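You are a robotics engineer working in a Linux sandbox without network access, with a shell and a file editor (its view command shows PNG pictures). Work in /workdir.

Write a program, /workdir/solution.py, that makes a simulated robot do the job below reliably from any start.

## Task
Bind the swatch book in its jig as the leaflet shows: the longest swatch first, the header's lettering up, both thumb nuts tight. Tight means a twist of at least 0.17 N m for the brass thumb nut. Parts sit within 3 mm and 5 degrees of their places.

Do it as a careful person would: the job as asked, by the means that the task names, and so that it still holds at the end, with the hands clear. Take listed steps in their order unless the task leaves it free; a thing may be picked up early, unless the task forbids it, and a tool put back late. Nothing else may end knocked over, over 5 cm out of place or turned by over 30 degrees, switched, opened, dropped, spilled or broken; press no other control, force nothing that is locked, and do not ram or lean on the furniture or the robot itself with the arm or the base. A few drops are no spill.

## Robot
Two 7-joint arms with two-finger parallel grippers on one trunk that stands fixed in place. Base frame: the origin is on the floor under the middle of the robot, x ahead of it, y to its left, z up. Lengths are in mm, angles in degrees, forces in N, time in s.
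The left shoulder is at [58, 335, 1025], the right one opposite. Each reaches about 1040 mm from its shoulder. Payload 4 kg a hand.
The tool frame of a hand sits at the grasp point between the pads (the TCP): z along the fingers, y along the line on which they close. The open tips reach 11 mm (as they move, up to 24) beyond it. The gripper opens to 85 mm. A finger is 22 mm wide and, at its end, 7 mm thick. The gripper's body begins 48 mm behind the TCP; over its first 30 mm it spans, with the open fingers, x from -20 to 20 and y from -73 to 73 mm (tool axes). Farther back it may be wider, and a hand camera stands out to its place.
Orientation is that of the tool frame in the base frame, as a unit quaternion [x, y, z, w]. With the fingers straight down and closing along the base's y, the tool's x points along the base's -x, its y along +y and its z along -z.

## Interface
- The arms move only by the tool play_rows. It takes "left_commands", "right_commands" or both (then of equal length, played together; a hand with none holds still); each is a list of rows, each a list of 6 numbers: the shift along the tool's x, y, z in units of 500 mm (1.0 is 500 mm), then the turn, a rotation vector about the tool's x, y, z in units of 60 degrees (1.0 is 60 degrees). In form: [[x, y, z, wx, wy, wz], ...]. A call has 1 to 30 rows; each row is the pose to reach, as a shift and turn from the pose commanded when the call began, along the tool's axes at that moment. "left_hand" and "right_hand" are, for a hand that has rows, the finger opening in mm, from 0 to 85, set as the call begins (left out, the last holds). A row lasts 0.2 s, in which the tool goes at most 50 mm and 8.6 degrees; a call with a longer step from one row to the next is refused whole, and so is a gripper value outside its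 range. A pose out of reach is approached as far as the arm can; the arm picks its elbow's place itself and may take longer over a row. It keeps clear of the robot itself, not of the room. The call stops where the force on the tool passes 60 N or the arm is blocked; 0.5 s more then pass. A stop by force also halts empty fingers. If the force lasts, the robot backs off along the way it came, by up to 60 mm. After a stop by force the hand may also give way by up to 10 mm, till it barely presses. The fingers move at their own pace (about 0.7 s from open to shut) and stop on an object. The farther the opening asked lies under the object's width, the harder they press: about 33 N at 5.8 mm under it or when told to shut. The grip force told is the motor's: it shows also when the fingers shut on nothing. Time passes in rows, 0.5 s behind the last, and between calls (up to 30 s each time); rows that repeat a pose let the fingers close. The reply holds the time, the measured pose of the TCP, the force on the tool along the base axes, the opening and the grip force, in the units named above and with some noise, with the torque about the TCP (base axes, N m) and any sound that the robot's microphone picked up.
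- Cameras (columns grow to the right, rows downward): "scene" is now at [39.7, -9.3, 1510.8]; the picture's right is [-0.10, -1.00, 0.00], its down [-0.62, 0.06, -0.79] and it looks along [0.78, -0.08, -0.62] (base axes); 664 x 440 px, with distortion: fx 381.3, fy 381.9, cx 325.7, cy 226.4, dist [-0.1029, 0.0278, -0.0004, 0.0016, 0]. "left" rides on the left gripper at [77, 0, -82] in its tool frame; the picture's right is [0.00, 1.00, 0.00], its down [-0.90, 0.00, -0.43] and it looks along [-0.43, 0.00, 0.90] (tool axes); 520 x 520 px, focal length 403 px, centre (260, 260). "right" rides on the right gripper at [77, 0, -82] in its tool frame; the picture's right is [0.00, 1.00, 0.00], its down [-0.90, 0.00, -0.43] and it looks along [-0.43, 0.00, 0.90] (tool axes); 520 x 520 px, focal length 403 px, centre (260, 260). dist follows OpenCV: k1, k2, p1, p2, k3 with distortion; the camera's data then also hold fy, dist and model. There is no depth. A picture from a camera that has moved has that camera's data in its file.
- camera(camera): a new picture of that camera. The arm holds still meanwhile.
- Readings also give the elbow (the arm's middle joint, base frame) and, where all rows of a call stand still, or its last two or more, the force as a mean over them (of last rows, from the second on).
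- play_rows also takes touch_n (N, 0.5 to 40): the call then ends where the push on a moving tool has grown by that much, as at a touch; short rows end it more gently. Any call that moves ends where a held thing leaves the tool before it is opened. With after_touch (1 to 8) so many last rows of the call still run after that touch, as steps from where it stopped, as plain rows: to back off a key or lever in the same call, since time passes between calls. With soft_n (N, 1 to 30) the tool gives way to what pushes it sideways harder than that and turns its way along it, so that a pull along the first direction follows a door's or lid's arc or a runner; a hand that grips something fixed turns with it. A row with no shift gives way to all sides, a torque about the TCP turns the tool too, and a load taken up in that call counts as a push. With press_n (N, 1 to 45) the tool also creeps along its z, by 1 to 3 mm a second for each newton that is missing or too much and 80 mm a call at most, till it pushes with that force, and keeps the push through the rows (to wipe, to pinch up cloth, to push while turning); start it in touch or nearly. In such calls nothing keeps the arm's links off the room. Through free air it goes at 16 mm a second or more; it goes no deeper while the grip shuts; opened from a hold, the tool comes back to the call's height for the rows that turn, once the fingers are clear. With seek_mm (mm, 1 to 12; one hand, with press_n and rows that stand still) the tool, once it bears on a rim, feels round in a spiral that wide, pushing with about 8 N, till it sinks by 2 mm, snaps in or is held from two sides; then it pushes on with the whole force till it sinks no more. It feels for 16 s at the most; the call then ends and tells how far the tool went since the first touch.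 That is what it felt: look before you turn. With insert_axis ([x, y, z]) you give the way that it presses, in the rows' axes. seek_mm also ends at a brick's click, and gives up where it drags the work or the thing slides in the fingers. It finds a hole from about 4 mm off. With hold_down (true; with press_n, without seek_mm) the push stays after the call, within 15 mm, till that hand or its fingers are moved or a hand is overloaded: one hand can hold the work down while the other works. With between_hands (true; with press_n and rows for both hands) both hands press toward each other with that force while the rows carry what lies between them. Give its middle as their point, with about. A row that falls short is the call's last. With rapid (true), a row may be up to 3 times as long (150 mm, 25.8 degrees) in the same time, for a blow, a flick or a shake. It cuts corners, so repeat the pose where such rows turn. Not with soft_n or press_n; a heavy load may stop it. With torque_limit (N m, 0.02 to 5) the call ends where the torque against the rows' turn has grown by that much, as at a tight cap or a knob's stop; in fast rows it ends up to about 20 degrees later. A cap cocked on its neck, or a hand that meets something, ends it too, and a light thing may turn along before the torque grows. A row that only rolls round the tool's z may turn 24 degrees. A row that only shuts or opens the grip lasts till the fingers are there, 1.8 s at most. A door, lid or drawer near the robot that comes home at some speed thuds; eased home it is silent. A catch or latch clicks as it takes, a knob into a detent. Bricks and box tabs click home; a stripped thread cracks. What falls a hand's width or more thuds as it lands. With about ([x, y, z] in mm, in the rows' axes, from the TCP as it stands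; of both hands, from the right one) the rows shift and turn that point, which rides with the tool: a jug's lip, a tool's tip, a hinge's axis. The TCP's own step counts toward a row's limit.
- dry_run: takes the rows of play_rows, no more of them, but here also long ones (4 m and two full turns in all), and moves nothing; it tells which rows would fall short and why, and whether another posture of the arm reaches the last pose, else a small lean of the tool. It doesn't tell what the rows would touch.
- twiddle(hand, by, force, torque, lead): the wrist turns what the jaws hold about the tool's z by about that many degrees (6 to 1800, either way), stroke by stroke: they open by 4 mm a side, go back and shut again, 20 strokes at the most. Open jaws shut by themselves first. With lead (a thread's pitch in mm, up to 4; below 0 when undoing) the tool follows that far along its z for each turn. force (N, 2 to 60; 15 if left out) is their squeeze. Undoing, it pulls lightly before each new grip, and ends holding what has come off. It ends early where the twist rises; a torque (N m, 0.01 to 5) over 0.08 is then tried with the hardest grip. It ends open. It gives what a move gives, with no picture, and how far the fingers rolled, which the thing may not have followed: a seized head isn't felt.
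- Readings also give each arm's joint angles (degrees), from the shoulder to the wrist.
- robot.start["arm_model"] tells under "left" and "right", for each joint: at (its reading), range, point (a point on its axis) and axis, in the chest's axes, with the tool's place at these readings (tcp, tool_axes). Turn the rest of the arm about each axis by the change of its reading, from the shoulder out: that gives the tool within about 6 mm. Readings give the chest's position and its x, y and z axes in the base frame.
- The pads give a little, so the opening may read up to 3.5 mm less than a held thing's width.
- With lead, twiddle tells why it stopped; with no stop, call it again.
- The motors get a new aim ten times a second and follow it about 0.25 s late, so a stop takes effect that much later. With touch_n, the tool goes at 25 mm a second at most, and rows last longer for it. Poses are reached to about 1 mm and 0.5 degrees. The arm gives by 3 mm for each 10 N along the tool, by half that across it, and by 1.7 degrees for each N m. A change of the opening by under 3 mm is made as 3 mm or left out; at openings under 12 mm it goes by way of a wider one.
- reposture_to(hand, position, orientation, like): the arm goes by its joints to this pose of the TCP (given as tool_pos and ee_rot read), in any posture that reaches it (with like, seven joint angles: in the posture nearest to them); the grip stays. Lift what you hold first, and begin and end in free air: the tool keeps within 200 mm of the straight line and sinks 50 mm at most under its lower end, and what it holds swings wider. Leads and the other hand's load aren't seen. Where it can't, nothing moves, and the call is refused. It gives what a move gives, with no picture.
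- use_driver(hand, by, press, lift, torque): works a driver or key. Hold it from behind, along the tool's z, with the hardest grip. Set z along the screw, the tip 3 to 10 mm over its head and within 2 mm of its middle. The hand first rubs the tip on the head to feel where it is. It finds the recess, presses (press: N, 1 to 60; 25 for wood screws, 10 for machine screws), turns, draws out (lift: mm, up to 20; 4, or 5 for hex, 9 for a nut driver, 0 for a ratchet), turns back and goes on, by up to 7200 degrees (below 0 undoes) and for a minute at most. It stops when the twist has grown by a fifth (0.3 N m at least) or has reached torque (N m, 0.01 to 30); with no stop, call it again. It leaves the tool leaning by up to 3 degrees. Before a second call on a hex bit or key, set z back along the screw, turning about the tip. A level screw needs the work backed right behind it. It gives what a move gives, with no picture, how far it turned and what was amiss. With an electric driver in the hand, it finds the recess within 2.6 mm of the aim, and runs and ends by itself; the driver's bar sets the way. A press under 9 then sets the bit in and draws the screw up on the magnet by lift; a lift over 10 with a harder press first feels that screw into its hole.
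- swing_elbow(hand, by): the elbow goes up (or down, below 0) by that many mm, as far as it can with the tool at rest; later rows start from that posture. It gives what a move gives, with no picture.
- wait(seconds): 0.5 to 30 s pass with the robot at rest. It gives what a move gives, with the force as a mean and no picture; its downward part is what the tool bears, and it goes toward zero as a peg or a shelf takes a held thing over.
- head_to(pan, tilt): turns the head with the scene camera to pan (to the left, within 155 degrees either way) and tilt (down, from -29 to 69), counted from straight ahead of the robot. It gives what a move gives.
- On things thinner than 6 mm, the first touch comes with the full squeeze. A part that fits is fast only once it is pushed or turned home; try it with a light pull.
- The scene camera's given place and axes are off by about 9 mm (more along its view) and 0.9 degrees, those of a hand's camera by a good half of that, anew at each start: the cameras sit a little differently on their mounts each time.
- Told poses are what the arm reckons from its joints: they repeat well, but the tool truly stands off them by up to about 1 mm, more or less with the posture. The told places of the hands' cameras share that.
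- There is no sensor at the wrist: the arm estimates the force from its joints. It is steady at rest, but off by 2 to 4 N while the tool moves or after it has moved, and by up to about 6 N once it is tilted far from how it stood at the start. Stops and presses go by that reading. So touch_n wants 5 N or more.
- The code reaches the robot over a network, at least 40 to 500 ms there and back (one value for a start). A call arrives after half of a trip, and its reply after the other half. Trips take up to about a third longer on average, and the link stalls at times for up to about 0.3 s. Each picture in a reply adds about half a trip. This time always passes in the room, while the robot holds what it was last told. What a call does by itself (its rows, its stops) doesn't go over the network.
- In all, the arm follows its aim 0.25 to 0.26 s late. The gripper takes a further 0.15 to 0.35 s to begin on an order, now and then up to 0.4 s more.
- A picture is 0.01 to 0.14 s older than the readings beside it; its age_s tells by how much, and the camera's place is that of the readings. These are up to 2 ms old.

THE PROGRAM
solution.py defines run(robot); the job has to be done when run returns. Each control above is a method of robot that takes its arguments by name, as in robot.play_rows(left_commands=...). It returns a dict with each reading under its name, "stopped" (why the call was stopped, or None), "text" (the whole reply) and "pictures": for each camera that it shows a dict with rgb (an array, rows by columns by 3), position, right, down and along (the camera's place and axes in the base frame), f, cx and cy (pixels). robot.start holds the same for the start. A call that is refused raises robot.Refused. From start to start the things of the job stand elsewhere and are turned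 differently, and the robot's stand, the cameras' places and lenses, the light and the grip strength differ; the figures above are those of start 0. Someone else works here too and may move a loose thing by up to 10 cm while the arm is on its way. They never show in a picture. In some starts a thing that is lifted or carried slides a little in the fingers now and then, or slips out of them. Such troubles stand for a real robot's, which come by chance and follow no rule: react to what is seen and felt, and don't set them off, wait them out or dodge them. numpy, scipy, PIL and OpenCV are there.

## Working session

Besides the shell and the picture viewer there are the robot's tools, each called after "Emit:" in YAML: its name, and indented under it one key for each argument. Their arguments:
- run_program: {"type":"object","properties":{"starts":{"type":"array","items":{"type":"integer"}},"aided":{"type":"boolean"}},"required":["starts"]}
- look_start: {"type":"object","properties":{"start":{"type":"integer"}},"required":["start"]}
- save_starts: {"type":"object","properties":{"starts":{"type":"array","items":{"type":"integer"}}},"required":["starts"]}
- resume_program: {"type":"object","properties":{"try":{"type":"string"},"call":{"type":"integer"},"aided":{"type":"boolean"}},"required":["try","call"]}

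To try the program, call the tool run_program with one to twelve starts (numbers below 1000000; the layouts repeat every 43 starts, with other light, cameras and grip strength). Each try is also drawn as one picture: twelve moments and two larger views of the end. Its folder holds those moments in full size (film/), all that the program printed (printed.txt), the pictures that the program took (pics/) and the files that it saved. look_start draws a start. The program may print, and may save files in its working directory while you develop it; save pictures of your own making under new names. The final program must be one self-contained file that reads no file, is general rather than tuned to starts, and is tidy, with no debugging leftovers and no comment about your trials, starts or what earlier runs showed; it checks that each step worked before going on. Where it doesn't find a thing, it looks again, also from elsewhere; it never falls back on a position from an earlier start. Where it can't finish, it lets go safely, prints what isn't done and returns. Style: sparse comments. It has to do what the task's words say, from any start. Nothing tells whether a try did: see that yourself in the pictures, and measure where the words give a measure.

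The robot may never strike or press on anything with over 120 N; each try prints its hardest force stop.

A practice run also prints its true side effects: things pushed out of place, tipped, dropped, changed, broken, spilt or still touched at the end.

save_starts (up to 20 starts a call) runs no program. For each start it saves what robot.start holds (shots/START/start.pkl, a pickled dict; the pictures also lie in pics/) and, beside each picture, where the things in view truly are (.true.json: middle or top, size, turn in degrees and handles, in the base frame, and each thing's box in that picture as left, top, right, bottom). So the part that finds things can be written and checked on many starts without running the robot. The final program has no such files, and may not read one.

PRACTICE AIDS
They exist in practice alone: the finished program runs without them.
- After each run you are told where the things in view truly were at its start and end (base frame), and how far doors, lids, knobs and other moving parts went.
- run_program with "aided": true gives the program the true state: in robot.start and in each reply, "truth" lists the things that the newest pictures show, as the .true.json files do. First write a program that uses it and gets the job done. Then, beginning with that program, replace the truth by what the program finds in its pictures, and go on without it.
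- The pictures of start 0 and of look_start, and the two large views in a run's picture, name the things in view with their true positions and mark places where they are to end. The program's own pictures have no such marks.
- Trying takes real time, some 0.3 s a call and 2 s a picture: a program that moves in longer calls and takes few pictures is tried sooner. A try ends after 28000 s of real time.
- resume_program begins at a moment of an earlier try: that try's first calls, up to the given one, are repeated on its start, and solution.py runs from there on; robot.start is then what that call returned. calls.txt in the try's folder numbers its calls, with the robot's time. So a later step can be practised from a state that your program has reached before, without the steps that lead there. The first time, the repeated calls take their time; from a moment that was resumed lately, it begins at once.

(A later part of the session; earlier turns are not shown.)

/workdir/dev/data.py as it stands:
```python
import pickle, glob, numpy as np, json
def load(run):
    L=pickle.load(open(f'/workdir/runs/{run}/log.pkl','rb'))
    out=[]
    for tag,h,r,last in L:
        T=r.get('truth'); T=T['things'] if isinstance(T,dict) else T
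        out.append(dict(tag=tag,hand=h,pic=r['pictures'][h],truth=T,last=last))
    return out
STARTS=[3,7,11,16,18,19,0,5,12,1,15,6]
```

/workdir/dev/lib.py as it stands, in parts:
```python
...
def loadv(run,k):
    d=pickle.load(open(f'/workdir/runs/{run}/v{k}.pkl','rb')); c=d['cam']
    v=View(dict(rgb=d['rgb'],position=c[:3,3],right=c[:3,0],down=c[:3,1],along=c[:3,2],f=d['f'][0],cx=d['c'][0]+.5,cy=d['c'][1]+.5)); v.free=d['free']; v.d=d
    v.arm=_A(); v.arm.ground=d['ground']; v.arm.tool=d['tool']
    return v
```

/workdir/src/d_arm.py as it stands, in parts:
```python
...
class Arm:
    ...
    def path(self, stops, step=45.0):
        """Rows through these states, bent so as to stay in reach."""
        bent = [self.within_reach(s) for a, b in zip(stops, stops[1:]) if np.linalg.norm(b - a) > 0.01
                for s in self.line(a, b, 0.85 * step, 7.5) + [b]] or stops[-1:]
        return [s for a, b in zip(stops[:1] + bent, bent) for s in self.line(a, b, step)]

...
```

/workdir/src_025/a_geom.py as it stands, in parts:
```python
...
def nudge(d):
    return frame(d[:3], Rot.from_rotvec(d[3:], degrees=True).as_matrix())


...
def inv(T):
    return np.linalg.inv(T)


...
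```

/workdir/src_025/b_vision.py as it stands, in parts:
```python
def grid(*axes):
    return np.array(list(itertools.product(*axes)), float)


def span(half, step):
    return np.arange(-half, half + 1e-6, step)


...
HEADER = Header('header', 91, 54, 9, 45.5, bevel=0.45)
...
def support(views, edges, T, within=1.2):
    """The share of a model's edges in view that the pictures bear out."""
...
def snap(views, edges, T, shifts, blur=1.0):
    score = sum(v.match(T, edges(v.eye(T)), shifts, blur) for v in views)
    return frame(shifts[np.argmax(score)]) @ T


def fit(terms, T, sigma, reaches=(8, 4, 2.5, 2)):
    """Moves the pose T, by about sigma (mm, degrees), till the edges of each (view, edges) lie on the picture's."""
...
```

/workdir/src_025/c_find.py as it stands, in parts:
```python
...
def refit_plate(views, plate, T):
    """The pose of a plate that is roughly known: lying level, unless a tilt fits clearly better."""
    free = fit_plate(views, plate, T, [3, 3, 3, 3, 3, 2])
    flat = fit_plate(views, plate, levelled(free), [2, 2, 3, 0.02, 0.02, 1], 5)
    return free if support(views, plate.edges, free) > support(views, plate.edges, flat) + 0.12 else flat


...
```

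```bash
cd /workdir; cat src/a_geom.py src/c_find.py; cat dev/sub.py
```

```text
"""Binds the swatch book: four swatches by length, the header, then two thumb nuts."""
import copy
import functools
import itertools

import cv2
import numpy as np
from scipy.spatial.transform import Rotation as Rot

# The parts, in mm. A plate's frame lies on its top face midway between the holes, x toward the bound end.
UP = np.array([0.0, 0.0, 1.0])


class Trouble(Exception):
    pass


# ---------------------------------------------------------------- geometry

def frame(p=(0, 0, 0), R=np.eye(3)):
    T = np.eye(4)
    T[:3, :3], T[:3, 3] = R, p
    return T


def level(p, yaw=0.0):
    return frame(p, Rot.from_euler('z', yaw, degrees=True).as_matrix())


def nudge(d):
    return frame(d[:3], Rot.from_rotvec(d[3:], degrees=True).as_matrix())


def apply(T, P):
    return np.asarray(P, float) @ T[:3, :3].T + T[:3, 3]


def inv(T):
    return np.linalg.inv(T)


def unit(v):
    return v / np.maximum(np.linalg.norm(v, axis=-1, keepdims=True), 1e-9)


def bearing(v):
    return np.degrees(np.arctan2(v[1], v[0]))


def toward(yaw):
    return np.array([np.cos(np.radians(yaw)), np.sin(np.radians(yaw)), 0.0])


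def wrap(a):
    return (a + 180) % 360 - 180


def tilt(T):
    return np.degrees(np.arccos(np.clip(T[2, 2], -1, 1)))


def levelled(T):
    return level(T[:3, 3], bearing(T[:3, 0]))


def raised(T, by):
    return frame(by * UP) @ T


def gap(a, b):
    return float(np.linalg.norm(np.subtract(a[:2], b[:2])))


# ---------------------------------------------------------------- finding things

def find_camera(shots, told):
    """The camera's true pose in the tool frame, from pictures of the fingers; shots are (view, opening)."""
    terms = []
    for v, width in shots:
        v.cam = np.eye(4)
        terms.append((v, lambda eye, E=finger_edges(width): E))
    T = inv(told)
    shifts = grid(span(20, 2), span(20, 2), span(28, 2))
    score = sum(v.match(T, edges(None)[::3], shifts, 2.5) for v, edges in terms)
    tries = [fit(terms, frame(s) @ T, [5, 5, 5, 0.7, 0.7, 0.7], (8, 6, 4, 3, 2, 2)) for s in shifts[np.argsort(-score)[:4]]]
    quality = [np.mean([support([v], edges, T, 0.9) for v, edges in terms]) for T in tries]
    return inv(tries[np.argmax(quality)]) if max(quality) > 0.8 else None


def find_patch(views, plate, T, shifts, turns, band, warmer=1):
    """The pose of a rectangle that is warmer in colour than what lies round it, or cooler, and its contrast."""
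    E = plate.rim[::5]
    best = (0.0, T)
    for turn in turns:
        now = T @ level((0, 0, 0), turn)
        inner, outer = (apply(now, E[:, :3] + s * band * outward(E)) + shifts[:, None] for s in (-1, 1))
        total, count = 0, 0.2 * len(E)
        for v in views:
            step = warmer * (v.colour(inner) - v.colour(outer))
            seen = v.sees(inner) & v.sees(outer)
            total = total + np.sum(np.clip(step[..., 0] - step[..., 2], -0.1, 0.4) / 0.4 * seen, 1)
            count = count + seen.sum(1)
        score = total / count
        if score.max() > best[0]:
            best = (score.max(), frame(shifts[score > score.max() - 0.01].mean(0)) @ now)
    return best[1], best[0]


def find_board(views, T):
    T, _ = find_patch(views, BOARD, T, grid(span(48, 8), span(48, 8), span(60, 15)), span(6, 3), 8)
    T, _ = find_patch(views, BOARD, T, grid(span(9, 3), span(9, 3), span(12, 4)), span(1.5, 1.5), 3)
    T = fit(each(views, BOARD.outline), T, [5, 5, 8, 0.01, 0.01, 2], (10, 6, 4, 2.5, 2))
    return T if support(views, BOARD.outline, T, 3) > 0.5 else None


def find_back(views, board):
    """The back lies lengthwise in the jig; the posts tell which is its bound end."""
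    T = board @ frame([BACK.length / 2 - BACK.head, 0, BACK.thick])
    T, score = find_patch(views, BACK, T, grid(span(72, 3), span(72, 3), [0]), [0], 4, -1)
    T = fit(each(views, BACK.outline), T, [3, 3, 1, 0.01, 0.01, 2], (8, 5, 3, 2))
    ends = [T, T @ level([BACK.head + BACK.tail, 0, 0], 180)]
    shifts = grid(span(2, 1), span(2, 1), [0])
    T = max(ends, key=lambda T: sum(v.match(T, post_edges(v.eye(T), 0), shifts).max() for v in views))
    note('back', score, support(views, BACK.outline, T, 2.0))  #D
    return T if score > 0.4 and support(views, BACK.outline, T, 2.0) > 0.5 else None


def dark_spots(v, z):
    """Pixels that look like a hole in something about z high."""
    r = 3.5 * v.f[0] / np.linalg.norm(v.on_plane(v.c, z) - v.cam[:3, 3])
    grey = v.log.mean(2)
    core = cv2.GaussianBlur(grey, (0, 0), 0.45 * r)
    ring = cv2.GaussianBlur(grey, (0, 0), 0.35 * r)
    around = [cv2.warpAffine(ring, np.c_[np.eye(2), 2.1 * r * toward(a)[:2]], grey.shape[::-1], borderMode=cv2.BORDER_REPLICATE)
              for a in range(0, 360, 30)]
    depth = (np.sort(around, 0)[1] - core) * v.free
    rows, cols = np.nonzero((depth > 0.2) & (depth >= cv2.dilate(depth, np.ones((2 * int(2 * r) + 1,) * 2))))
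    return np.stack([cols, rows], 1)[np.argsort(-depth[rows, cols])[:25]].astype(float)


def contrast(views, T, E):
    """The step in colour across a straight piece of outline, in the view that shows it best."""
    best = 0.0
    for v in views:
        inner, outer = (apply(T, E[:, :3] + s * outward(E)) for s in (-2.0, 3.0))
        seen = v.sees(inner) & v.sees(outer)
        if seen.sum() >= 0.3 * len(E):
            best = max(best, np.linalg.norm(np.median((v.colour(inner) - v.colour(outer))[seen], 0)))
    return best


def plate_score(views, plate, T):
    """High only where both ends, and both sides up to the tail, show."""
    head, left, tail, right = plate.sides
    pieces = head, tail, left[-12:], right[:12], left[:12], right[-12:]
    return min(contrast(views, T, E) for E in pieces)


def fit_plate(views, plate, T, sigma, reach=8):
    T = fit(each(views, plate.rough), T, sigma, [r for r in (12, 8, 5, 3, 2) if r <= reach])
    return fit(each(views, plate.edges), T, sigma, (2, 1.5))


def refit_plate(views, plate, T):
    """The pose of a plate that is roughly known: lying level, unless a tilt fits clearly better."""
    free = fit_plate(views, plate, T, [3, 3, 3, 3, 3, 2])
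    flat = fit_plate(views, plate, levelled(free), [2, 2, 3, 0.02, 0.02, 1], 5)
    return free if support(views, plate.edges, free) > support(views, plate.edges, flat) + 0.12 else flat


def best_view(views, P):
    return max(views, key=lambda v: v.sees(P).mean() - gap(v.project(P.mean(0)), v.c) / 2000)


def find_plates(views, board, wanted):
    """Pairs of holes give the candidates; the outline tells which plate it is."""
    z = board[2, 3] + 12
    found = {}
    for v in views:
        for pair in itertools.combinations(dark_spots(v, z), 2):
            a, b = v.on_plane(pair, z)
            top = v.cam[2, 3] - (v.cam[2, 3] - z) * 57 / max(gap(a, b), 1)
            if not z - 32 < top < z + 60:
                continue
            a, b = v.on_plane(pair, top)
            T = fit([(v, hole_edges)], level((a + b) / 2, bearing(a - b)), [2, 2, 3, 0.1, 0.1, 2], (3, 2))
            for now in (T, T @ level((0, 0, 0), 180)):
                if min(contrast([v], now, E) for E in (HEADER.sides[1], HEADER.sides[3])) < 0.04:
                    break
                now = fit([(v, lambda eye: np.vstack([HEADER.sides[i] for i in (0, 1, 3)] + [hole_edges(eye)]))],
                          now, [2, 2, 5, 0.1, 1, 2], (4, 3, 2))
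                for plate in wanted:
                    pose = fit([(v, plate.rough)], now, [1, 1, 3, 2, 4, 1], (5, 3, 2))
                    quality = support([v], plate.rough, pose)
                    score = min(plate_score(views, plate, pose), 0.3) * quality
                    if quality > 0.55 and score > max(0.035, found.get(plate, (0,))[0]):
                        found[plate] = score, pose
    return {plate: refit_plate([best_view(views, apply(T, plate.rim[:, :3]))], plate, T) for plate, (_, T) in found.items()}


def find_tip(views, guess, within):
    """The top of a post seen from above, a small bright disc with a darker chamfer round it; or None."""
    ring = circle(0 * UP, 1, 24)[:, :3]
    rays = []
    for v in views:
        grey, best = cv2.GaussianBlur(np.log(v.rgb.mean(2) + 8), (0, 0), 0.6), guess
        for half, step in ((within, 0.25), (0.3, 0.05)):
            P = best + grid(span(half, step), span(half, step), [0])
            inner, outer = (v.sample(grey, v.project(P[:, None] + r * ring)) for r in (1.6, 2.4))
            score = ((inner - outer).mean(1) - (inner - outer).std(1)) * v.sees(P)
            best = P[np.argmax(score)]
        note('tip', best, score.max(), v=v, draw=[(frame(best), lambda eye: circle(0 * UP, 2, 12))])  #D
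        if score.max() > 0.1:
            rays.append((v, v.project(best)))
    if not rays:
        return None
    P = min(([v.on_plane(uv, guess[2] + dz) for v, uv in rays] for dz in span(3, 0.1)),
            key=lambda P: gap(P[0], P[-1]) + 0.05 * abs(P[0][2] - guess[2]))
    return np.mean(P, 0) if gap(P[0], P[-1]) < 0.6 else None


def brass_mask(v, ground):
    """Brass is yellower than the board, whose colour in this camera is ground; a glare is nearly white."""
    d = v.log - ground
    yellow = (d[..., 1] - d[..., 2] > 0.24) & (abs(d[..., 0] - d[..., 1]) < 0.25)
    glare = (v.rgb[..., :2].min(2) > 225) & (v.rgb[..., 0] >= v.rgb[..., 2])
    return ((yellow | glare) & (v.free > 0)).astype(np.uint8)


def find_brass(v, ground, z):
    """Places of nut-sized patches of brass."""
    scale = v.f[0] / np.linalg.norm(v.on_plane(v.c, z) - v.cam[:3, 3])
    disc = cv2.getStructuringElement(cv2.MORPH_ELLIPSE, (2 * int(2.5 * scale) + 1,) * 2)
    mask = cv2.morphologyEx(cv2.morphologyEx(brass_mask(v, ground), cv2.MORPH_CLOSE, disc), cv2.MORPH_OPEN, disc)
    places = []
    for contour in cv2.findContours(mask, cv2.RETR_EXTERNAL, cv2.CHAIN_APPROX_NONE)[0]:
        P = v.on_plane(contour[:, 0], z)[:, :2].astype(np.float32)
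        centre, size, _ = cv2.minAreaRect(P)
        if 16 < max(size) < 42 and 150 < cv2.contourArea(P) < 950:
            places.append(np.array([*centre, z]))
    return places


def nut_hulls(T):
    return [apply(T, np.vstack([circle(z * UP, r, 20)[:, :3] for z in ends])) for r, ends in ((12.4, (-4.8, 4.8)), (7, (-9, -5)))]


def nut_score(views, grounds, T):
    """How well a nut in this pose explains the brass and the edges in the pictures."""
    overlaps = []
    for v, ground in zip(views, grounds):
        hulls = nut_hulls(T)
        model, near = (v.stencil(hulls, m) & (v.free > 0) for m in (0, 12))
        bore = v.stencil([apply(T, circle(z * UP, 3.6, 12)[:, :3]) for z in (5, -9) if z * v.eye(T)[2] > z * z])
        brass = (brass_mask(v, ground) > 0) & near
        overlaps.append(np.sum(brass & model & ~bore) / max(np.sum((brass | model) & ~bore), 1))
    return np.mean(overlaps) * support(views, nut_edges, T)


def find_nut(views, grounds, place):
    """The pose of the nut near this place, however it lies, and its score."""
    leans = [(0, 0), (180, 0)] + [(35, a) for a in range(0, 360, 60)] + [(90, a) for a in range(0, 360, 45)]
    best = (0.0, None)
    for lean, way in leans:
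        T = frame(place, Rot.from_euler('ZY', [way, lean], degrees=True).as_matrix())
        T = snap(views, lambda eye: nut_edges(eye)[::2], T, grid(span(3, 1.5), span(3, 1.5), span(6, 3)), 2.0)
        T = fit(each(views, nut_edges), T, [5, 5, 5, 20, 20, 0.01], (8, 6, 4, 3, 2))
        score = nut_score(views, grounds, T)
        if score > best[0]:
            best = (score, T)
    return best[1], best[0]

def sub(path, a, b):
    path='/workdir/src/'+path
    s=open(path).read(); assert s.count(a)==1, (path,s.count(a),a); open(path,'w').write(s.replace(a,b))
def between(path, a, b, new):
    """replace from the start of a up to (not including) b"""
    path='/workdir/src/'+path
    s=open(path).read(); i=s.index(a); j=s.index(b,i) if b else len(s); open(path,'w').write(s[:i]+new+s[j:])
```

```bash
cd /workdir; grep -n "header\|TROUBLE" runs/039_start48/out.txt | cut -c1-220; cat src/b_vision.py; cat dev/show.py
```

```text
63:181 t244 plan: header left [-15.37   0.     8.64] [ 0. 40. -0.] 1.34 31.17
66:185 t253 hover: header [-0.34 -0.56 -1.16 -0.    0.   -0.06] 0.94 [v26]
68:191 t261 TROUBLE: it slipped out of the fingers
73:219 t301 plan: header left [-4.62  0.    8.96] [ 0. 35. -0.] 2.67 41.72
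74:222 t309 hover: header [-1.   -0.16  0.67 -0.   -0.    0.07] 0.98 [v27]
75:230 t319 hand: header [ 0.75  0.08  0.27 -0.04 -0.68  0.14] 0.98 0.99 [v28]
77:233 t322 hand: header [-0.   -0.   -0.02 -0.03 -0.06 -0.01] 0.99 0.99 [v30]
79:245 t334 hand: header [ 0.    0.01 -0.01 -0.03 -0.01 -0.01] 0.99 0.99 [v31]
82:251 t339 seated: header [ 0.77 -0.32  0.96  0.01 -0.05  0.64] 0.97 1.00 [v32]

def grid(*axes):
    return np.array(list(itertools.product(*axes)), float)


def span(half, step):
    return np.arange(-half, half + 1e-6, step)


# ---------------------------------------------------------------- models: edge samples, as rows of point and tangent

def segment(a, b, pitch=3.0):
    a, b = np.array(a, float), np.array(b, float)
    n = max(2, int(np.linalg.norm(b - a) / pitch))
    P = a + (b - a) * ((np.arange(n) + 0.5) / n)[:, None]
    return np.hstack([P, np.tile(unit(b - a), (n, 1))])


def outward(E):
    return np.cross(E[:, 3:], UP)


def facing(E, eye):
    return np.sum((eye - E[:, :3]) * outward(E), 1)


def circle(centre, r, n):
    a = np.arange(n) * 2 * np.pi / n
    out = np.stack([np.cos(a), np.sin(a), 0 * a], 1)
    return np.hstack([centre + r * out, np.cross(UP, out)])


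def flanks(centre, r, z0, z1, eye, pitch):
    """The two outlines of an upright cylinder."""
    d = (eye - centre) * [1, 1, 0]
    if np.linalg.norm(d) < 2 * r + 5:
        return np.zeros((0, 6))
    side = r * unit(np.cross(UP, d))
    return np.vstack([segment(centre + s * side + z0 * UP, centre + s * side + z1 * UP, pitch) for s in (1, -1)])


class Plate:
    def __init__(self, name, length, width, thick, head, bevel=0.0):
        self.name, self.length, self.width, self.thick = name, length, width, thick
        self.head, self.tail = head, head - length
        h, t, w, r, z = head, self.tail, width / 2, 5, -bevel
        pitch = max(2.0, length / 100)
        self.sides = [segment([h, r - w, z], [h, w - r, z], pitch), segment([h - r, w, z], [t + r, w, z], 1.5 * pitch),
                      segment([t, w - r, z], [t, r - w, z], pitch), segment([t + r, -w, z], [h - r, -w, z], 1.5 * pitch)]
        self.rim = np.vstack(self.sides)

    def outline(self, eye):
        """The top face's edges, without those that a side face shows next to."""
        return self.rim[facing(self.rim, eye) < 0.05 * eye[2]]

    def marks(self, eye):
        """The eyelets."""
        E = np.vstack([circle(c, 3.5, 32) for c in HOLES])
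        return np.vstack([E[facing(E, eye) > 0]] + [circle(c, 5.7, 32) for c in HOLES])

    def edges(self, eye):
        return np.vstack([self.outline(eye), self.marks(eye)])

    def rough(self, eye):
        """The edges that are not mistaken from a few mm off."""
        return self.edges(eye)

    def hull(self, T):
        return apply(T, grid((self.head, self.tail), (-self.width / 2, self.width / 2), (0, -self.thick)))

    def box(self, T, below=0.0):
        depth = self.thick + below
        return T @ frame([self.head - self.length / 2, 0, -depth / 2]), np.array([self.length, self.width, depth]) / 2

    def risers(self, T):
        """The two bars of the jig under a plate in its own place."""
        apart = min(40, self.length / 2 - 14.5)
        return [(T @ frame([self.head - self.length / 2 + s * apart, 0, -self.thick - 4]), np.array([4, 20, 4])) for s in (-1, 1)]


class Header(Plate):
    def marks(self, eye):
        """The straight strokes of the lettering."""
        upright = (-21.9, -20.0, -14.3, -12.45, -10.9, -3.55, -2.05, 6.2, 13.55)
        E = np.vstack([segment([x, -23, 0], [x, -17, 0], 1.0) for x in upright]
                      + [segment([a, y, 0], [b, y, 0], 1.0) for a, b, y in ((-21.5, -16, -24.7), (-1.5, 4, -24.7), (-1.5, 4, -16.1))])
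        return np.vstack([E, E * [-1, -1, 1, -1, -1, 1]])

    def rough(self, eye):
        return self.outline(eye)


HOLES = np.array([[28.5, 0, 0], [-28.5, 0, 0]])
SWATCHES = [Plate(f'{n} mm swatch', n, 54, 6, 45.5) for n in (225, 190, 155, 120)]
HEADER = Header('header', 91, 54, 9, 45.5, bevel=0.45)
PLATES = SWATCHES + [HEADER]
BACK = Plate('back', 256, 62, 8, 50.5, bevel=0.4)
BOARD = Plate('jig', 680, 300, 12, 340)
POST_HEIGHT = 44.0
STOPS = [(x, y, (16, 5)) for x in (-100, 100) for y in (-36.5, 36.5)] + [(x, 0, (5, 21)) for x in (-133, 133)]


def hole_edges(eye):
    return np.vstack([circle(c, 3.5, 32) for c in HOLES])


def post_edges(eye, base, posts=HOLES):
    """The posts, from a height over the back upward."""
    E = []
    for c in posts:
        shoulder = circle(c + (POST_HEIGHT - 1) * UP, 3, 16)
        E += [circle(c + POST_HEIGHT * UP, 2, 12), shoulder[facing(shoulder, eye) < 0.5 * eye[2]],
              flanks(c, 3, max(base + 1, POST_HEIGHT - 20), POST_HEIGHT - 1, eye, 1.0)]
    return np.vstack(E)


def nut_edges(eye):
    """A nut's frame lies in the middle of its knurled disc; the collar points down."""
    rings = [(12.05, 5, 48), (12.25, -4.6, 32), (3.3, 5, 24), (3.3, -9, 32), (6.8, -8.8, 24)]
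    E = np.vstack([circle(z * UP, r, n) for r, z, n in rings]
                  + [flanks(0 * UP, 12.5, -4, 4, eye, 1.2), flanks(0 * UP, 7, -8.5, -5.5, eye, 1.0)])
    Q = E[:, None, :3] + unit(eye - E[:, :3])[:, None] * np.arange(1, 26, 1.5)[:, None]
    r, z = np.hypot(Q[..., 0], Q[..., 1]), Q[..., 2]
    return E[~np.any((r > 3.32) & ((r < 11.8) & (abs(z) < 4.8) | (r < 6.5) & (z < 0) & (z > -8.6)), 1)]


def tip_reach(width):
    """How far the finger tips stand beyond the TCP."""
    return np.sqrt(57.5 ** 2 - (width / 2 - 5.5) ** 2) - 33


def finger_edges(width):
    z, E = tip_reach(width), []
    for s in (1, -1):
        y = s * width * 0.502
        E += [segment([x, y + s * out, z - 35.5], [x, y + s * out, z - 6], 1.5) for x, out in ((11, 6.6), (11, 1.45), (-11, 0))]
        E += [segment([-6, y, z], [6, y, z], 1.0), segment([11, y + 2 * s, z - 37.6], [11, y + 6 * s, z - 37.6], 1.0)]
    return np.vstack(E)


def finger_hulls(width):
    z, y = tip_reach(width), width / 2
    pad = np.vstack([grid((-11, 11), (y, y + 7), (z, z - 38)), grid((-8, 8), (y + 13,), (z - 10, z - 38))])
    links = np.vstack([grid((-14, 14), (y + 1, y + 22), (z - 36,)), grid((-20, 20), (10, 73), (-30, -48))])
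    return [hull * [1, s, 1] for hull in (pad, links) for s in (1, -1)]


# ---------------------------------------------------------------- pictures

class View:
    def __init__(self, pic):
        self.rgb = pic['rgb'].astype(np.float32)
        self.tone = cv2.GaussianBlur((self.rgb / 100) ** 1.6, (0, 0), 0.7)
        self.log = np.log(cv2.GaussianBlur(self.rgb, (0, 0), 1.0) + 8)
        self.cam = frame(pic['position'], np.array([pic['right'], pic['down'], pic['along']]).T)
        self.f = np.array([pic['f'], pic.get('fy', pic['f'])])
        self.c = np.array([pic['cx'], pic['cy']]) - 0.5
        self.dist = pic.get('dist')
        self.free = np.zeros(self.rgb.shape[:2], np.uint8)
        self.free[4:-4, 4:-4] = 1

    def project(self, P):
        Q = (P - self.cam[:3, 3]) @ self.cam[:3, :3]
        q = Q[..., :2] / np.maximum(Q[..., 2:], 1e-3)
        if self.dist is not None:
            r2 = np.minimum(np.sum(q * q, -1, keepdims=True), 2)
            q = q * (1 + self.dist[0] * r2 + self.dist[1] * r2 * r2)
        return np.clip(q * self.f + self.c, -1e4, 1e4)

    def on_plane(self, uv, z):
        q = (np.asarray(uv, float) - self.c) / self.f
        ray = np.concatenate([q, np.ones_like(q[..., :1])], -1) @ self.cam[:3, :3].T
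        return self.cam[:3, 3] + ray * (z - self.cam[2, 3]) / ray[..., 2:]

    def eye(self, T):
        return apply(inv(T), self.cam[:3, 3])

    def sample(self, img, uv):
        flat = uv.reshape(len(uv), -1, 2).astype(np.float32)
        return cv2.remap(img, flat, None, cv2.INTER_LINEAR).reshape(uv.shape[:-1] + img.shape[2:])

    def colour(self, P):
        return self.sample(self.log, self.project(P))

    def sees(self, P):
        return self.sample(self.free, self.project(P)) > 0 if len(P) else np.zeros(0, bool)

    def stencil(self, hulls, margin=0):
        mask = np.zeros_like(self.free)
        for P in hulls:
            ring = cv2.convexHull(np.round(self.project(P)).astype(np.int32))
            cv2.fillConvexPoly(mask, ring, 1)
            if margin:
                cv2.polylines(mask, [ring], True, 1, 2 * margin)
        return mask > 0

    def without(self, hulls, margin=3):
        """This view, blind to what these bodies hide."""
        v = copy.copy(self)
        v.free = self.free * ~self.stencil(hulls, margin)
        return v

    def normals(self, T, E):
        uv = self.project(apply(T, E[:, :3]))
        t = unit(self.project(apply(T, E[:, :3] + 0.1 * E[:, 3:])) - uv)
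        return uv, t, t[:, ::-1] * [1, -1]

    def seek(self, T, E, reach):
        """For each edge sample: its place and normal in the picture, and the offset and strength of the edge there."""
        uv, t, n = self.normals(T, E)
        s = np.arange(-reach - 1, reach + 1.1, 0.5)
        line = uv[:, None] + s[:, None] * n[:, None]
        tone = sum(self.sample(self.tone, line + k * t[:, None]) for k in (-1, 0, 1)) / 3
        g = np.linalg.norm(tone[:, 2:] - tone[:, :-2], axis=2)
        peak = (g[:, 1:-1] >= g[:, :-2]) & (g[:, 1:-1] >= g[:, 2:])
        strength = peak * g[:, 1:-1] / (1.6 * tone[:, 2:-2].mean(2) + 0.3)
        s = s[2:-2]
        k = np.argmax(np.sqrt(strength) * np.exp(-0.5 * (s / reach) ** 2), 1)
        i = np.arange(len(k))
        a, b, c = g[i, k], g[i, k + 1], g[i, k + 2]
        return uv, n, s[k] + 0.25 * np.clip((c - a) / np.maximum(2 * b - a - c, 1e-6), -1, 1), strength[i, k]

    def match(self, T, E, shifts, blur=1.0):
        """How well the edges meet the picture's, for each of many shifts of the model."""
        if not len(E):
            return np.zeros(len(shifts))
        n = 1.5 * blur * self.normals(T, E)[2]
        log = cv2.GaussianBlur(self.log, (0, 0), blur)
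        uv = self.project(apply(T, E[:, :3]) + shifts[:, None])
        step = np.linalg.norm(self.sample(log, uv + n) - self.sample(log, uv - n), axis=2)
        return np.sum(step / (step + 0.3) * self.sample(self.free, uv), 1)


def support(views, edges, T, within=1.2):
    """The share of a model's edges in view that the pictures bear out."""
    hits = []
    for v in views:
        E = edges(v.eye(T))
        E = E[v.sees(apply(T, E[:, :3]))]
        if len(E):
            _, _, off, strength = v.seek(T, E, within + 1)
            hits += list((abs(off) < within) & (strength > 0.035))
    return float(np.mean(hits)) if len(hits) >= 10 else 0.0


def snap(views, edges, T, shifts, blur=1.0):
    score = sum(v.match(T, edges(v.eye(T)), shifts, blur) for v in views)
    return frame(shifts[np.argmax(score)]) @ T


def fit(terms, T, sigma, reaches=(8, 4, 2.5, 2)):
    """Moves the pose T, by about sigma (mm, degrees), till the edges of each (view, edges) lie on the picture's."""
    sigma = np.array(sigma, float)
    x = np.zeros(6)
    for reach in reaches:
        now, found = T @ nudge(x), []
        for v, edges in terms:
            E = edges(v.eye(now))
            E = E[v.sees(apply(now, E[:, :3]))]
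            if len(E):
                uv, n, off, strength = v.seek(now, E, reach)
                found.append((v, E[:, :3], n, np.sum(uv * n, 1) + off, np.clip(strength / 0.1, 0, 1) ** 2))
        if not found:
            break

        def misfit(x):
            now = T @ nudge(x)
            return np.concatenate([np.sum(v.project(apply(now, P)) * n, 1) - d for v, P, n, d, _ in found])

        weight = np.concatenate([f[-1] for f in found])
        r = misfit(x)
        J = np.stack([(misfit(x + 0.01 * e) - r) / 0.01 for e in np.eye(6)], 1)
        step = np.zeros(6)
        for width in (1.0, 0.6, 0.4, 0.3, 0.25, 0.25):
            w = weight / (1 + ((r + J @ step) / (width * reach)) ** 2) ** 2
            step = -np.linalg.solve(J.T * w @ J + np.diag(sigma ** -2.0), J.T * w @ r + x / sigma ** 2)
        x = x + step
    return T @ nudge(x)


def each(views, edges):
    return [(v, edges) for v in views]

from lib import *
# show.py cols zoom half run:k,k ...
cols,k,half=int(sys.argv[1]),int(sys.argv[2]),int(sys.argv[3]); ims=[]
for a in sys.argv[4:]:
    r,ks=a.split(':')
    for n in ks.split(','):
        v=loadv(r,n); items=[(T,E,(0,255,0)) for T,E in v.d['items']]
        c=np.mean(v.project(apply(items[0][0],items[0][1][:,:3])),0) if items else np.array([260,260])
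        im=draw(v,items,k,(c,half) if half else None).copy(); cv2.putText(im,f"{r[4:]} {n} {v.d['tag']}",(4,16),0,.55,(255,255,255),1); ims.append(im)
sheet(ims,cols)
```

```bash
cd /workdir; grep -n "header\|TROUBLE" runs/039_start47/out.txt | cut -c1-220; python dev/show.py 2 2 0 039_start47:$(grep "hover: header" runs/039_start47/out.txt | sed 's/.*\[v//; s/\]//' | paste -sd,)
```

```text
55:175 t263 plan: header left [-3.89  0.    9.11] [ 0. 30. -0.] 0.00 33.49
56:178 t269 hover: header [-1.07 -5.21  0.46  0.    0.   -0.04] 0.53 [v26]
57:178 t269 TROUBLE: its lettering is not up
62:201 t303 plan: header right [-3.89  0.    9.11] [ 0. 30. -0.] 0.00 33.53
63:204 t311 hover: header [ 1.01  1.78 -0.89 -0.   -0.    0.09] 0.94 [v27]
64:212 t323 hand: header [ 1.01 -0.05  0.94  0.09 -0.24  0.08] 0.98 1.00 [v28]
66:215 t326 hand: header [-0.03 -0.15 -0.15  0.03  0.61 -0.01] 0.92 0.96 [v30]
68:226 t339 hand: header [-0.16 -0.06 -2.9  -0.05 -2.48 -0.1 ] 0.92 0.95 [v31]
71:232 t346 seated: header [ 0.18 -0.07  0.43 -0.    0.04  0.11] 0.95 1.00 [v32]
```

View /tmp/m.png

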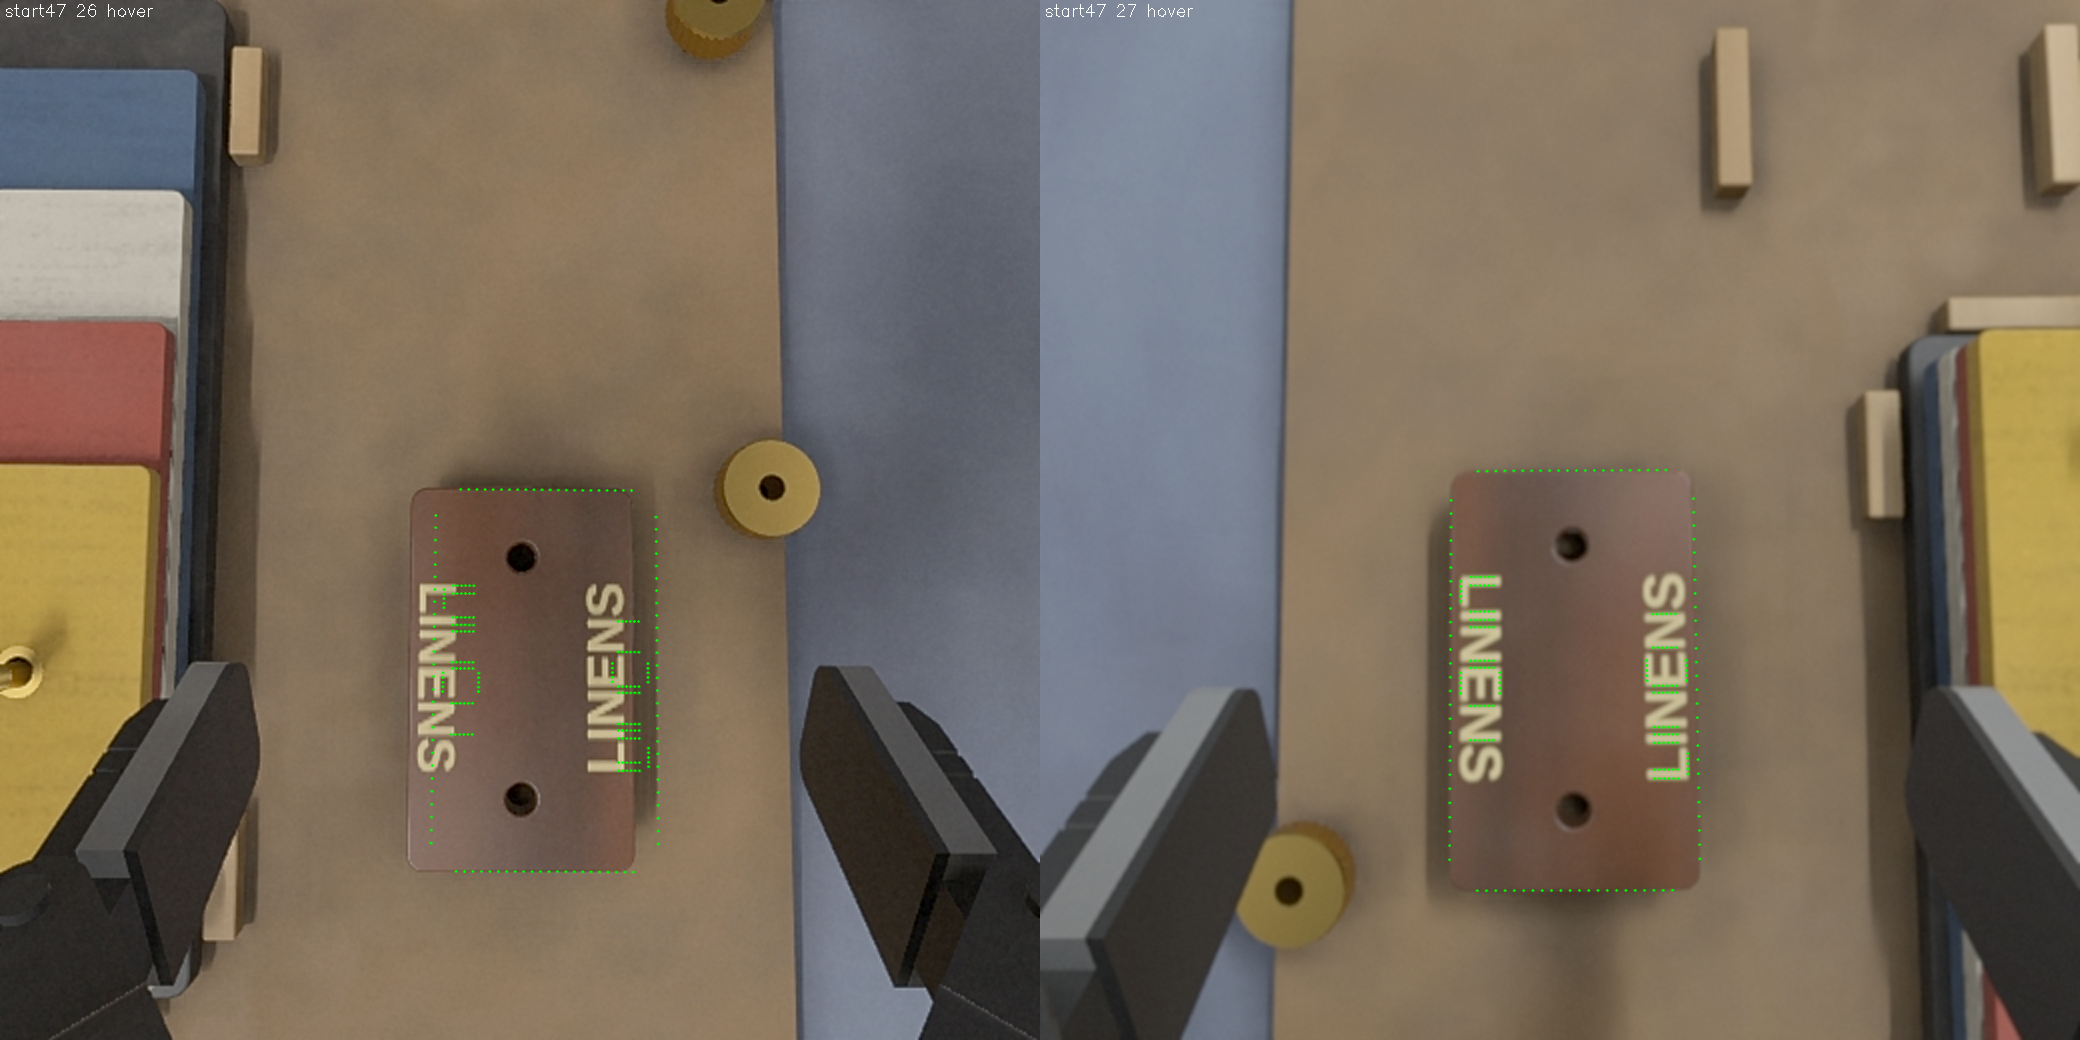

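```bash
cd /workdir; cat dev/lib.py; grep -h "hover: header" runs/0[2-3]*/out.txt | sed 's/  */ /g' | cut -c1-100
```

```text
import glob,sys
exec(compile(''.join(open(_f).read() for _f in sorted(glob.glob('/workdir/src/*.py'))),'src','exec'))
def note(*a,**k):
    if "-v" in sys.argv: print("  ",*a)
from data import load,STARTS
from PIL import Image
def draw(v,items,k=2,box=None):
    im=cv2.resize((255*(v.rgb/255)**.7).astype(np.uint8),None,fx=k,fy=k,interpolation=cv2.INTER_CUBIC)
    for T,edges,col in items:
        E=edges(apply(inv(T),v.cam[:3,3])) if callable(edges) else edges
        for u in v.project(apply(T,E[:,:3])):
            cv2.circle(im,tuple(int(round(a)) for a in ((u+.5)*k-.5)*16),12,col,-1,cv2.LINE_AA,4)
    if box is not None:
        c,h=box; c=np.clip(np.round(c).astype(int),h,520-h); im=im[(c[1]-h)*k:(c[1]+h)*k,(c[0]-h)*k:(c[0]+h)*k]
    return im
def sheet(ims,cols,out='/tmp/m.png'):
    h=max(i.shape[0] for i in ims); w=max(i.shape[1] for i in ims)
    W=np.zeros((h*((len(ims)+cols-1)//cols),w*cols,3),np.uint8)
    for j,i in enumerate(ims): W[h*(j//cols):h*(j//cols)+i.shape[0],w*(j%cols):w*(j%cols)+i.shape[1]]=i
    Image.fromarray(W).save(out)
def toolpose(d):
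    h=d['hand']; return frame(d['last'][h+'_tool_pos'],Rot.from_quat(d['last'][h+'_ee_rot']).as_matrix())
def ext(w): return 11 + np.sqrt(57.5**2 - (37-(85-w)/2)**2) - 44
def tr(d,name): return [t for t in d['truth'] if t['name'].startswith(name)]
np.set_printoptions(precision=2,suppress=True,linewidth=200)
import pickle,functools
@functools.cache
def seat(s,h):
    S=pickle.load(open(f'/workdir/shots/{s}/start.pkl','rb'))
    return inv(frame(S[h+'_tool_pos'],Rot.from_quat(S[h+'_ee_rot']).as_matrix()))@View(S['pictures'][h]).cam
def vec(M): return np.r_[M[:3,3],Rot.from_matrix(M[:3,:3]).as_rotvec(degrees=True)]
def shot(d,s,eyes):
    v=View(d['pic']); h=d['hand']; tool=toolpose(d); v.cam=tool@eyes[s,h]
    return v.without([apply(tool,H) for H in finger_hulls(d['last'][h+'_width'])])

class _A: pass
def loadv(run,k):
    d=pickle.load(open(f'/workdir/runs/{run}/v{k}.pkl','rb')); c=d['cam']
    v=View(dict(rgb=d['rgb'],position=c[:3,3],right=c[:3,0],down=c[:3,1],along=c[:3,2],f=d['f'][0],cx=d['c'][0]+.5,cy=d['c'][1]+.5)); v.free=d['free']; v.d=d
    v.arm=_A(); v.arm.ground=d['ground']; v.arm.tool=d['tool']
    return v
183 t292 hover: header [-1.09 -6.06 1.83 -0. -0. -0.04] 0.58 [v26]
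169 t238 hover: header [-0.93 -1.55 -2.21 -0. 0. -0.07] 1.00 [v26]
173 t262 hover: header [-1.69 3.5 -0.04 -0. 0. -0.36] 0.96 [v26]
238 t348 hover: header [-0.73 -1.89 -3.41 -0. 0. -0.3 ] 0.94 [v28]
168 t229 hover: header [-1.53 0.73 -2.61 0. 0. -0.26] 0.97 [v26]
175 t242 hover: header [ 0.71 -2.22 1.01 0. 0. 0.09] 0.96 [v26]
180 t262 hover: header [ 0.39 2.45 2.79 -0. -0. 0.1 ] 0.60 [v26]
207 t302 hover: header [-1.25 1.62 0.62 -0. 0. -0.17] 0.97 [v27]
192 t303 hover: header [-1.01 -5.97 1.21 0. -0. 0.06] 0.60 [v26]
190 t253 hover: header [ 0.7 -2.7 3.31 0. -0. 0.11] 0.97 [v26]
181 t268 hover: header [-1.58 2.26 0.36 -0. 0. -0.14] 0.99 [v26]
243 t357 hover: header [-0.96 -1.39 -2.56 -0. 0. -0.05] 0.92 [v28]
193 t303 hover: header [ 0.14 2.98 -1.78 -0. -0. 0.09] 0.95 [v26]
172 t251 hover: header [ 0.32 1.46 4.05 -0. -0. 0.18] 0.59 [v26]
185 t265 hover: header [-0.24 6.93 -1.83 -0. -0. -0.14] 0.57 [v26]
180 t258 hover: header [ 0.11 0.06 -0.16 -0. 0. 0.01] 0.95 [v26]
178 t269 hover: header [-1.07 -5.21 0.46 0. 0. -0.04] 0.53 [v26]
204 t311 hover: header [ 1.01 1.78 -0.89 -0. -0. 0.09] 0.94 [v27]
185 t253 hover: header [-0.34 -0.56 -1.16 -0. 0. -0.06] 0.94 [v26]
222 t309 hover: header [-1. -0.16 0.67 -0. -0. 0.07] 0.98 [v27]
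183 t313 hover: header [-0.31 7.84 -0.13 0. 0. -2.24] 0.57 [v26]
207 t327 hover: header [-0.37 2.2 0.26 0. -0. -0.17] 0.92 [v27]
193 t272 hover: header [-0.69 -1.26 -0.26 -0. 0. 0.14] 1.00 [v26]
180 t246 hover: header [ 0.07 -0.45 0.44 0. -0. -0.07] 0.97 [v26]
```

```bash
cd /workdir/dev; cat > t24.py <<'E'
from lib import *
import re,os
rng=np.random.default_rng(0)
def old(v,plate,T): return refit_plate([v], plate, snap([v], plate.rough, T, grid(span(6, 1), span(6, 1), [0])))
def new(v,plate,T):
    shifts=grid(span(6, 1), span(6, 1), span(4,2))
    guess=snap([v], plate.edges, T, shifts)
    tries=[refit_plate([v], plate, guess), fit([(v, plate.edges)], guess, [2,2,3,0.02,0.02,2], (3,2,1.5))]
    return max(tries,key=lambda T: support([v],plate.edges,T))
for f in sorted(glob.glob('/workdir/runs/0[2-3]*/out.txt')):
    run=f.split('/')[-2]
    for l in open(f):
        m=re.search(r' hover: header \[(.*?)\].*\[v(\d+)\]',l)
        if not m or not os.path.exists(f'/workdir/runs/{run}/v{m.group(2)}.pkl'): continue
        v=loadv(run,m.group(2)); now=v.d['items'][0][0]; d=np.array(m.group(1).split(),float)
        T=now@inv(nudge(d)); t=[t for t in v.d['truth'] if 'header' in t['name']][0]
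        out=[]
        for fn in (old,new):
            for T0 in (T, T@nudge(np.r_[rng.normal(0,1.5,3),0,0,rng.normal(0,1)])):
                N=fn(v,HEADER,T0); out.append(f"{support([v],HEADER.edges,N):.2f} {(N[:3,3]-t['centre']-[0,0,4.5]).round(1)}")
        print(run,m.group(2),(T[:3,3]-t['centre']-[0,0,4.5]).round(1),' | '.join(out))
E
python t24.py
```

```text
025_start0 26 [-0.1 -1.6  0.7] 0.58 [-6.1 -0.5  2.5] | 0.58 [-6.1 -0.5  2.5] | 0.93 [-0.4 -0.6  2.1] | 0.93 [-0.4 -0.6  1.8]
025_start12 26 [ 1.4 -0.1  0.5] 1.00 [-0.1  0.8 -1.7] | 1.00 [-0.1  0.8 -1.7] | 1.00 [-0.1  0.8 -1.7] | 1.00 [-0.1  0.8 -1.7]
025_start45 26 [-3.6 -0.9 -1.6] 0.96 [-0.1  0.8 -1.6] | 0.96 [-0.1  0.8 -1.6] | 0.96 [-0.1  0.8 -1.6] | 0.96 [-0.1  0.8 -1.5]
025_start8 28 [ 1.9 -0.2  1.5] 0.94 [ 0.1  0.5 -2. ] | 0.94 [ 0.1  0.5 -1.9] | 0.94 [ 0.1  0.5 -2. ] | 0.94 [ 0.1  0.5 -1.9]
028_start12 26 [0.3 0.8 2.4] 0.97 [-0.5 -0.7 -0.2] | 0.97 [-0.5 -0.7 -0.3] | 0.97 [-0.5 -0.7 -0.2] | 0.97 [-0.5 -0.7 -0.2]
028_start2 26 [-2.8 -0.9 -2.2] 0.96 [-0.5 -0.2 -1.2] | 0.96 [-0.5 -0.2 -1.2] | 0.96 [-0.5 -0.2 -1.2] | 0.96 [-0.5 -0.2 -1.2]
028_start45 26 [-2.1 -1.  -2.3] 0.60 [-4.6 -0.6  0.5] | 0.60 [-4.5 -0.6  0.5] | 0.95 [ 0.2 -0.7 -0.1] | 0.95 [ 0.2 -0.7 -0. ]
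028_start8 27 [-1.4 -0.8 -2.3] 0.97 [ 0.2  0.5 -1.6] | 0.97 [ 0.2  0.5 -1.6] | 0.97 [ 0.2  0.5 -1.6] | 0.97 [ 0.2  0.5 -1.6]
033_start0 26 [ 0.1 -1.5  0. ] 0.59 [-5.8 -0.5  1.2] | 0.60 [-5.9 -0.5  1.2] | 0.91 [-0.1 -0.5  0.7] | 0.91 [-0.1 -0.5  0.7]
033_start2 26 [-3.  -0.9 -3.3] 0.97 [-0.3 -0.2  0. ] | 0.97 [-0.3 -0.2  0. ] | 0.97 [-0.3 -0.2  0. ] | 0.97 [-0.3 -0.2  0. ]
033_start45 26 [-2.6 -0.7 -2.2] 0.99 [-0.4  0.8 -1.9] | 0.99 [-0.4  0.8 -1.9] | 0.99 [-0.4  0.8 -1.9] | 0.99 [-0.4  0.8 -1.9]
033_start8 28 [ 1.6 -0.4  1.1] 0.92 [ 0.2  0.6 -1.4] | 0.92 [ 0.2  0.6 -1.4] | 0.94 [ 0.2  0.6 -1.3] | 0.93 [ 0.2  0.5 -1.3]
038_start19 26 [ 3.2 -0.1  0.7] 0.95 [ 0.2  0.1 -1.1] | 0.95 [ 0.2  0.1 -1.1] | 0.95 [ 0.2  0.1 -1.1] | 0.95 [ 0.2  0.1 -1.1]
038_start45 26 [-3.2 -1.2 -3.2] 0.59 [-4.7 -0.9  0.9] | 0.96 [ 0.2 -1.   0.4] | 0.96 [ 0.2 -1.   0.4] | 0.97 [ 0.2 -1.   0.4]
038_start46 26 [ 2.  -0.4  1.7] 0.58 [-4.9 -0.6 -0.2] | 0.58 [-4.9 -0.6 -0.1] | 0.94 [ 0.3 -0.6  0.2] | 0.94 [ 0.3 -0.6  0.2]
038_start50 26 [-0.2 -0.2 -0.8] 0.95 [-0.3 -0.  -1. ] | 0.58 [-5.6  0.1  0.1] | 0.95 [-0.3 -0.  -0.9] | 0.95 [-0.3 -0.  -1. ]
039_start47 26 [-0.6 -1.4 -0.8] 0.52 [-5.8 -0.3 -0.3] | 1.00 [ 0.  -0.3 -0.6] | 1.00 [ 0.  -0.3 -0.6] | 1.00 [ 0.  -0.3 -0.6]
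039_start47 27 [ 1.6 -1.4  0.7] 0.94 [-0.2 -0.4 -0.2] | 0.94 [-0.2 -0.4 -0.2] | 0.94 [-0.2 -0.4 -0.2] | 0.94 [-0.2 -0.4 -0.2]
039_start48 26 [ 0.7 -0.5  1.7] 0.94 [ 0.1 -0.1  0.6] | 0.94 [ 0.1 -0.1  0.6] | 0.95 [ 0.1 -0.1  0.5] | 0.94 [ 0.1 -0.1  0.5]
039_start48 27 [ 0.4 -0.7 -0.9] 0.99 [ 0.4  0.4 -0.5] | 0.99 [ 0.4  0.4 -0.5] | 0.99 [ 0.4  0.4 -0.5] | 0.99 [ 0.4  0.4 -0.5]
039_start49 26 [ 2.4 -0.4  1. ] 0.57 [-5.4 -1.   0.8] | 0.57 [-5.4 -1.   0.8] | 0.93 [-0.5 -1.1  0.2] | 0.94 [-0.6 -1.1  0.2]
039_start52 27 [2.7 0.1 0.7] 0.92 [ 0.5 -0.3  0.9] | 0.92 [ 0.5 -0.3  0.9] | 0.92 [ 0.5 -0.3  0.9] | 0.93 [ 0.4 -0.3  0.8]
039_start53 26 [ 1.7 -0.3 -0.4] 1.00 [ 0.5  0.4 -0.7] | 1.00 [ 0.5  0.4 -0.7] | 1.00 [ 0.5  0.4 -0.7] | 1.00 [ 0.5  0.4 -0.7]
039_start54 26 [ 0.5 -1.1 -0.3] 0.97 [ 0.9 -1.   0.1] | 0.97 [ 0.9 -1.   0.1] | 0.97 [ 0.9 -1.   0.1] | 0.97 [ 0.9 -1.   0.1]
```

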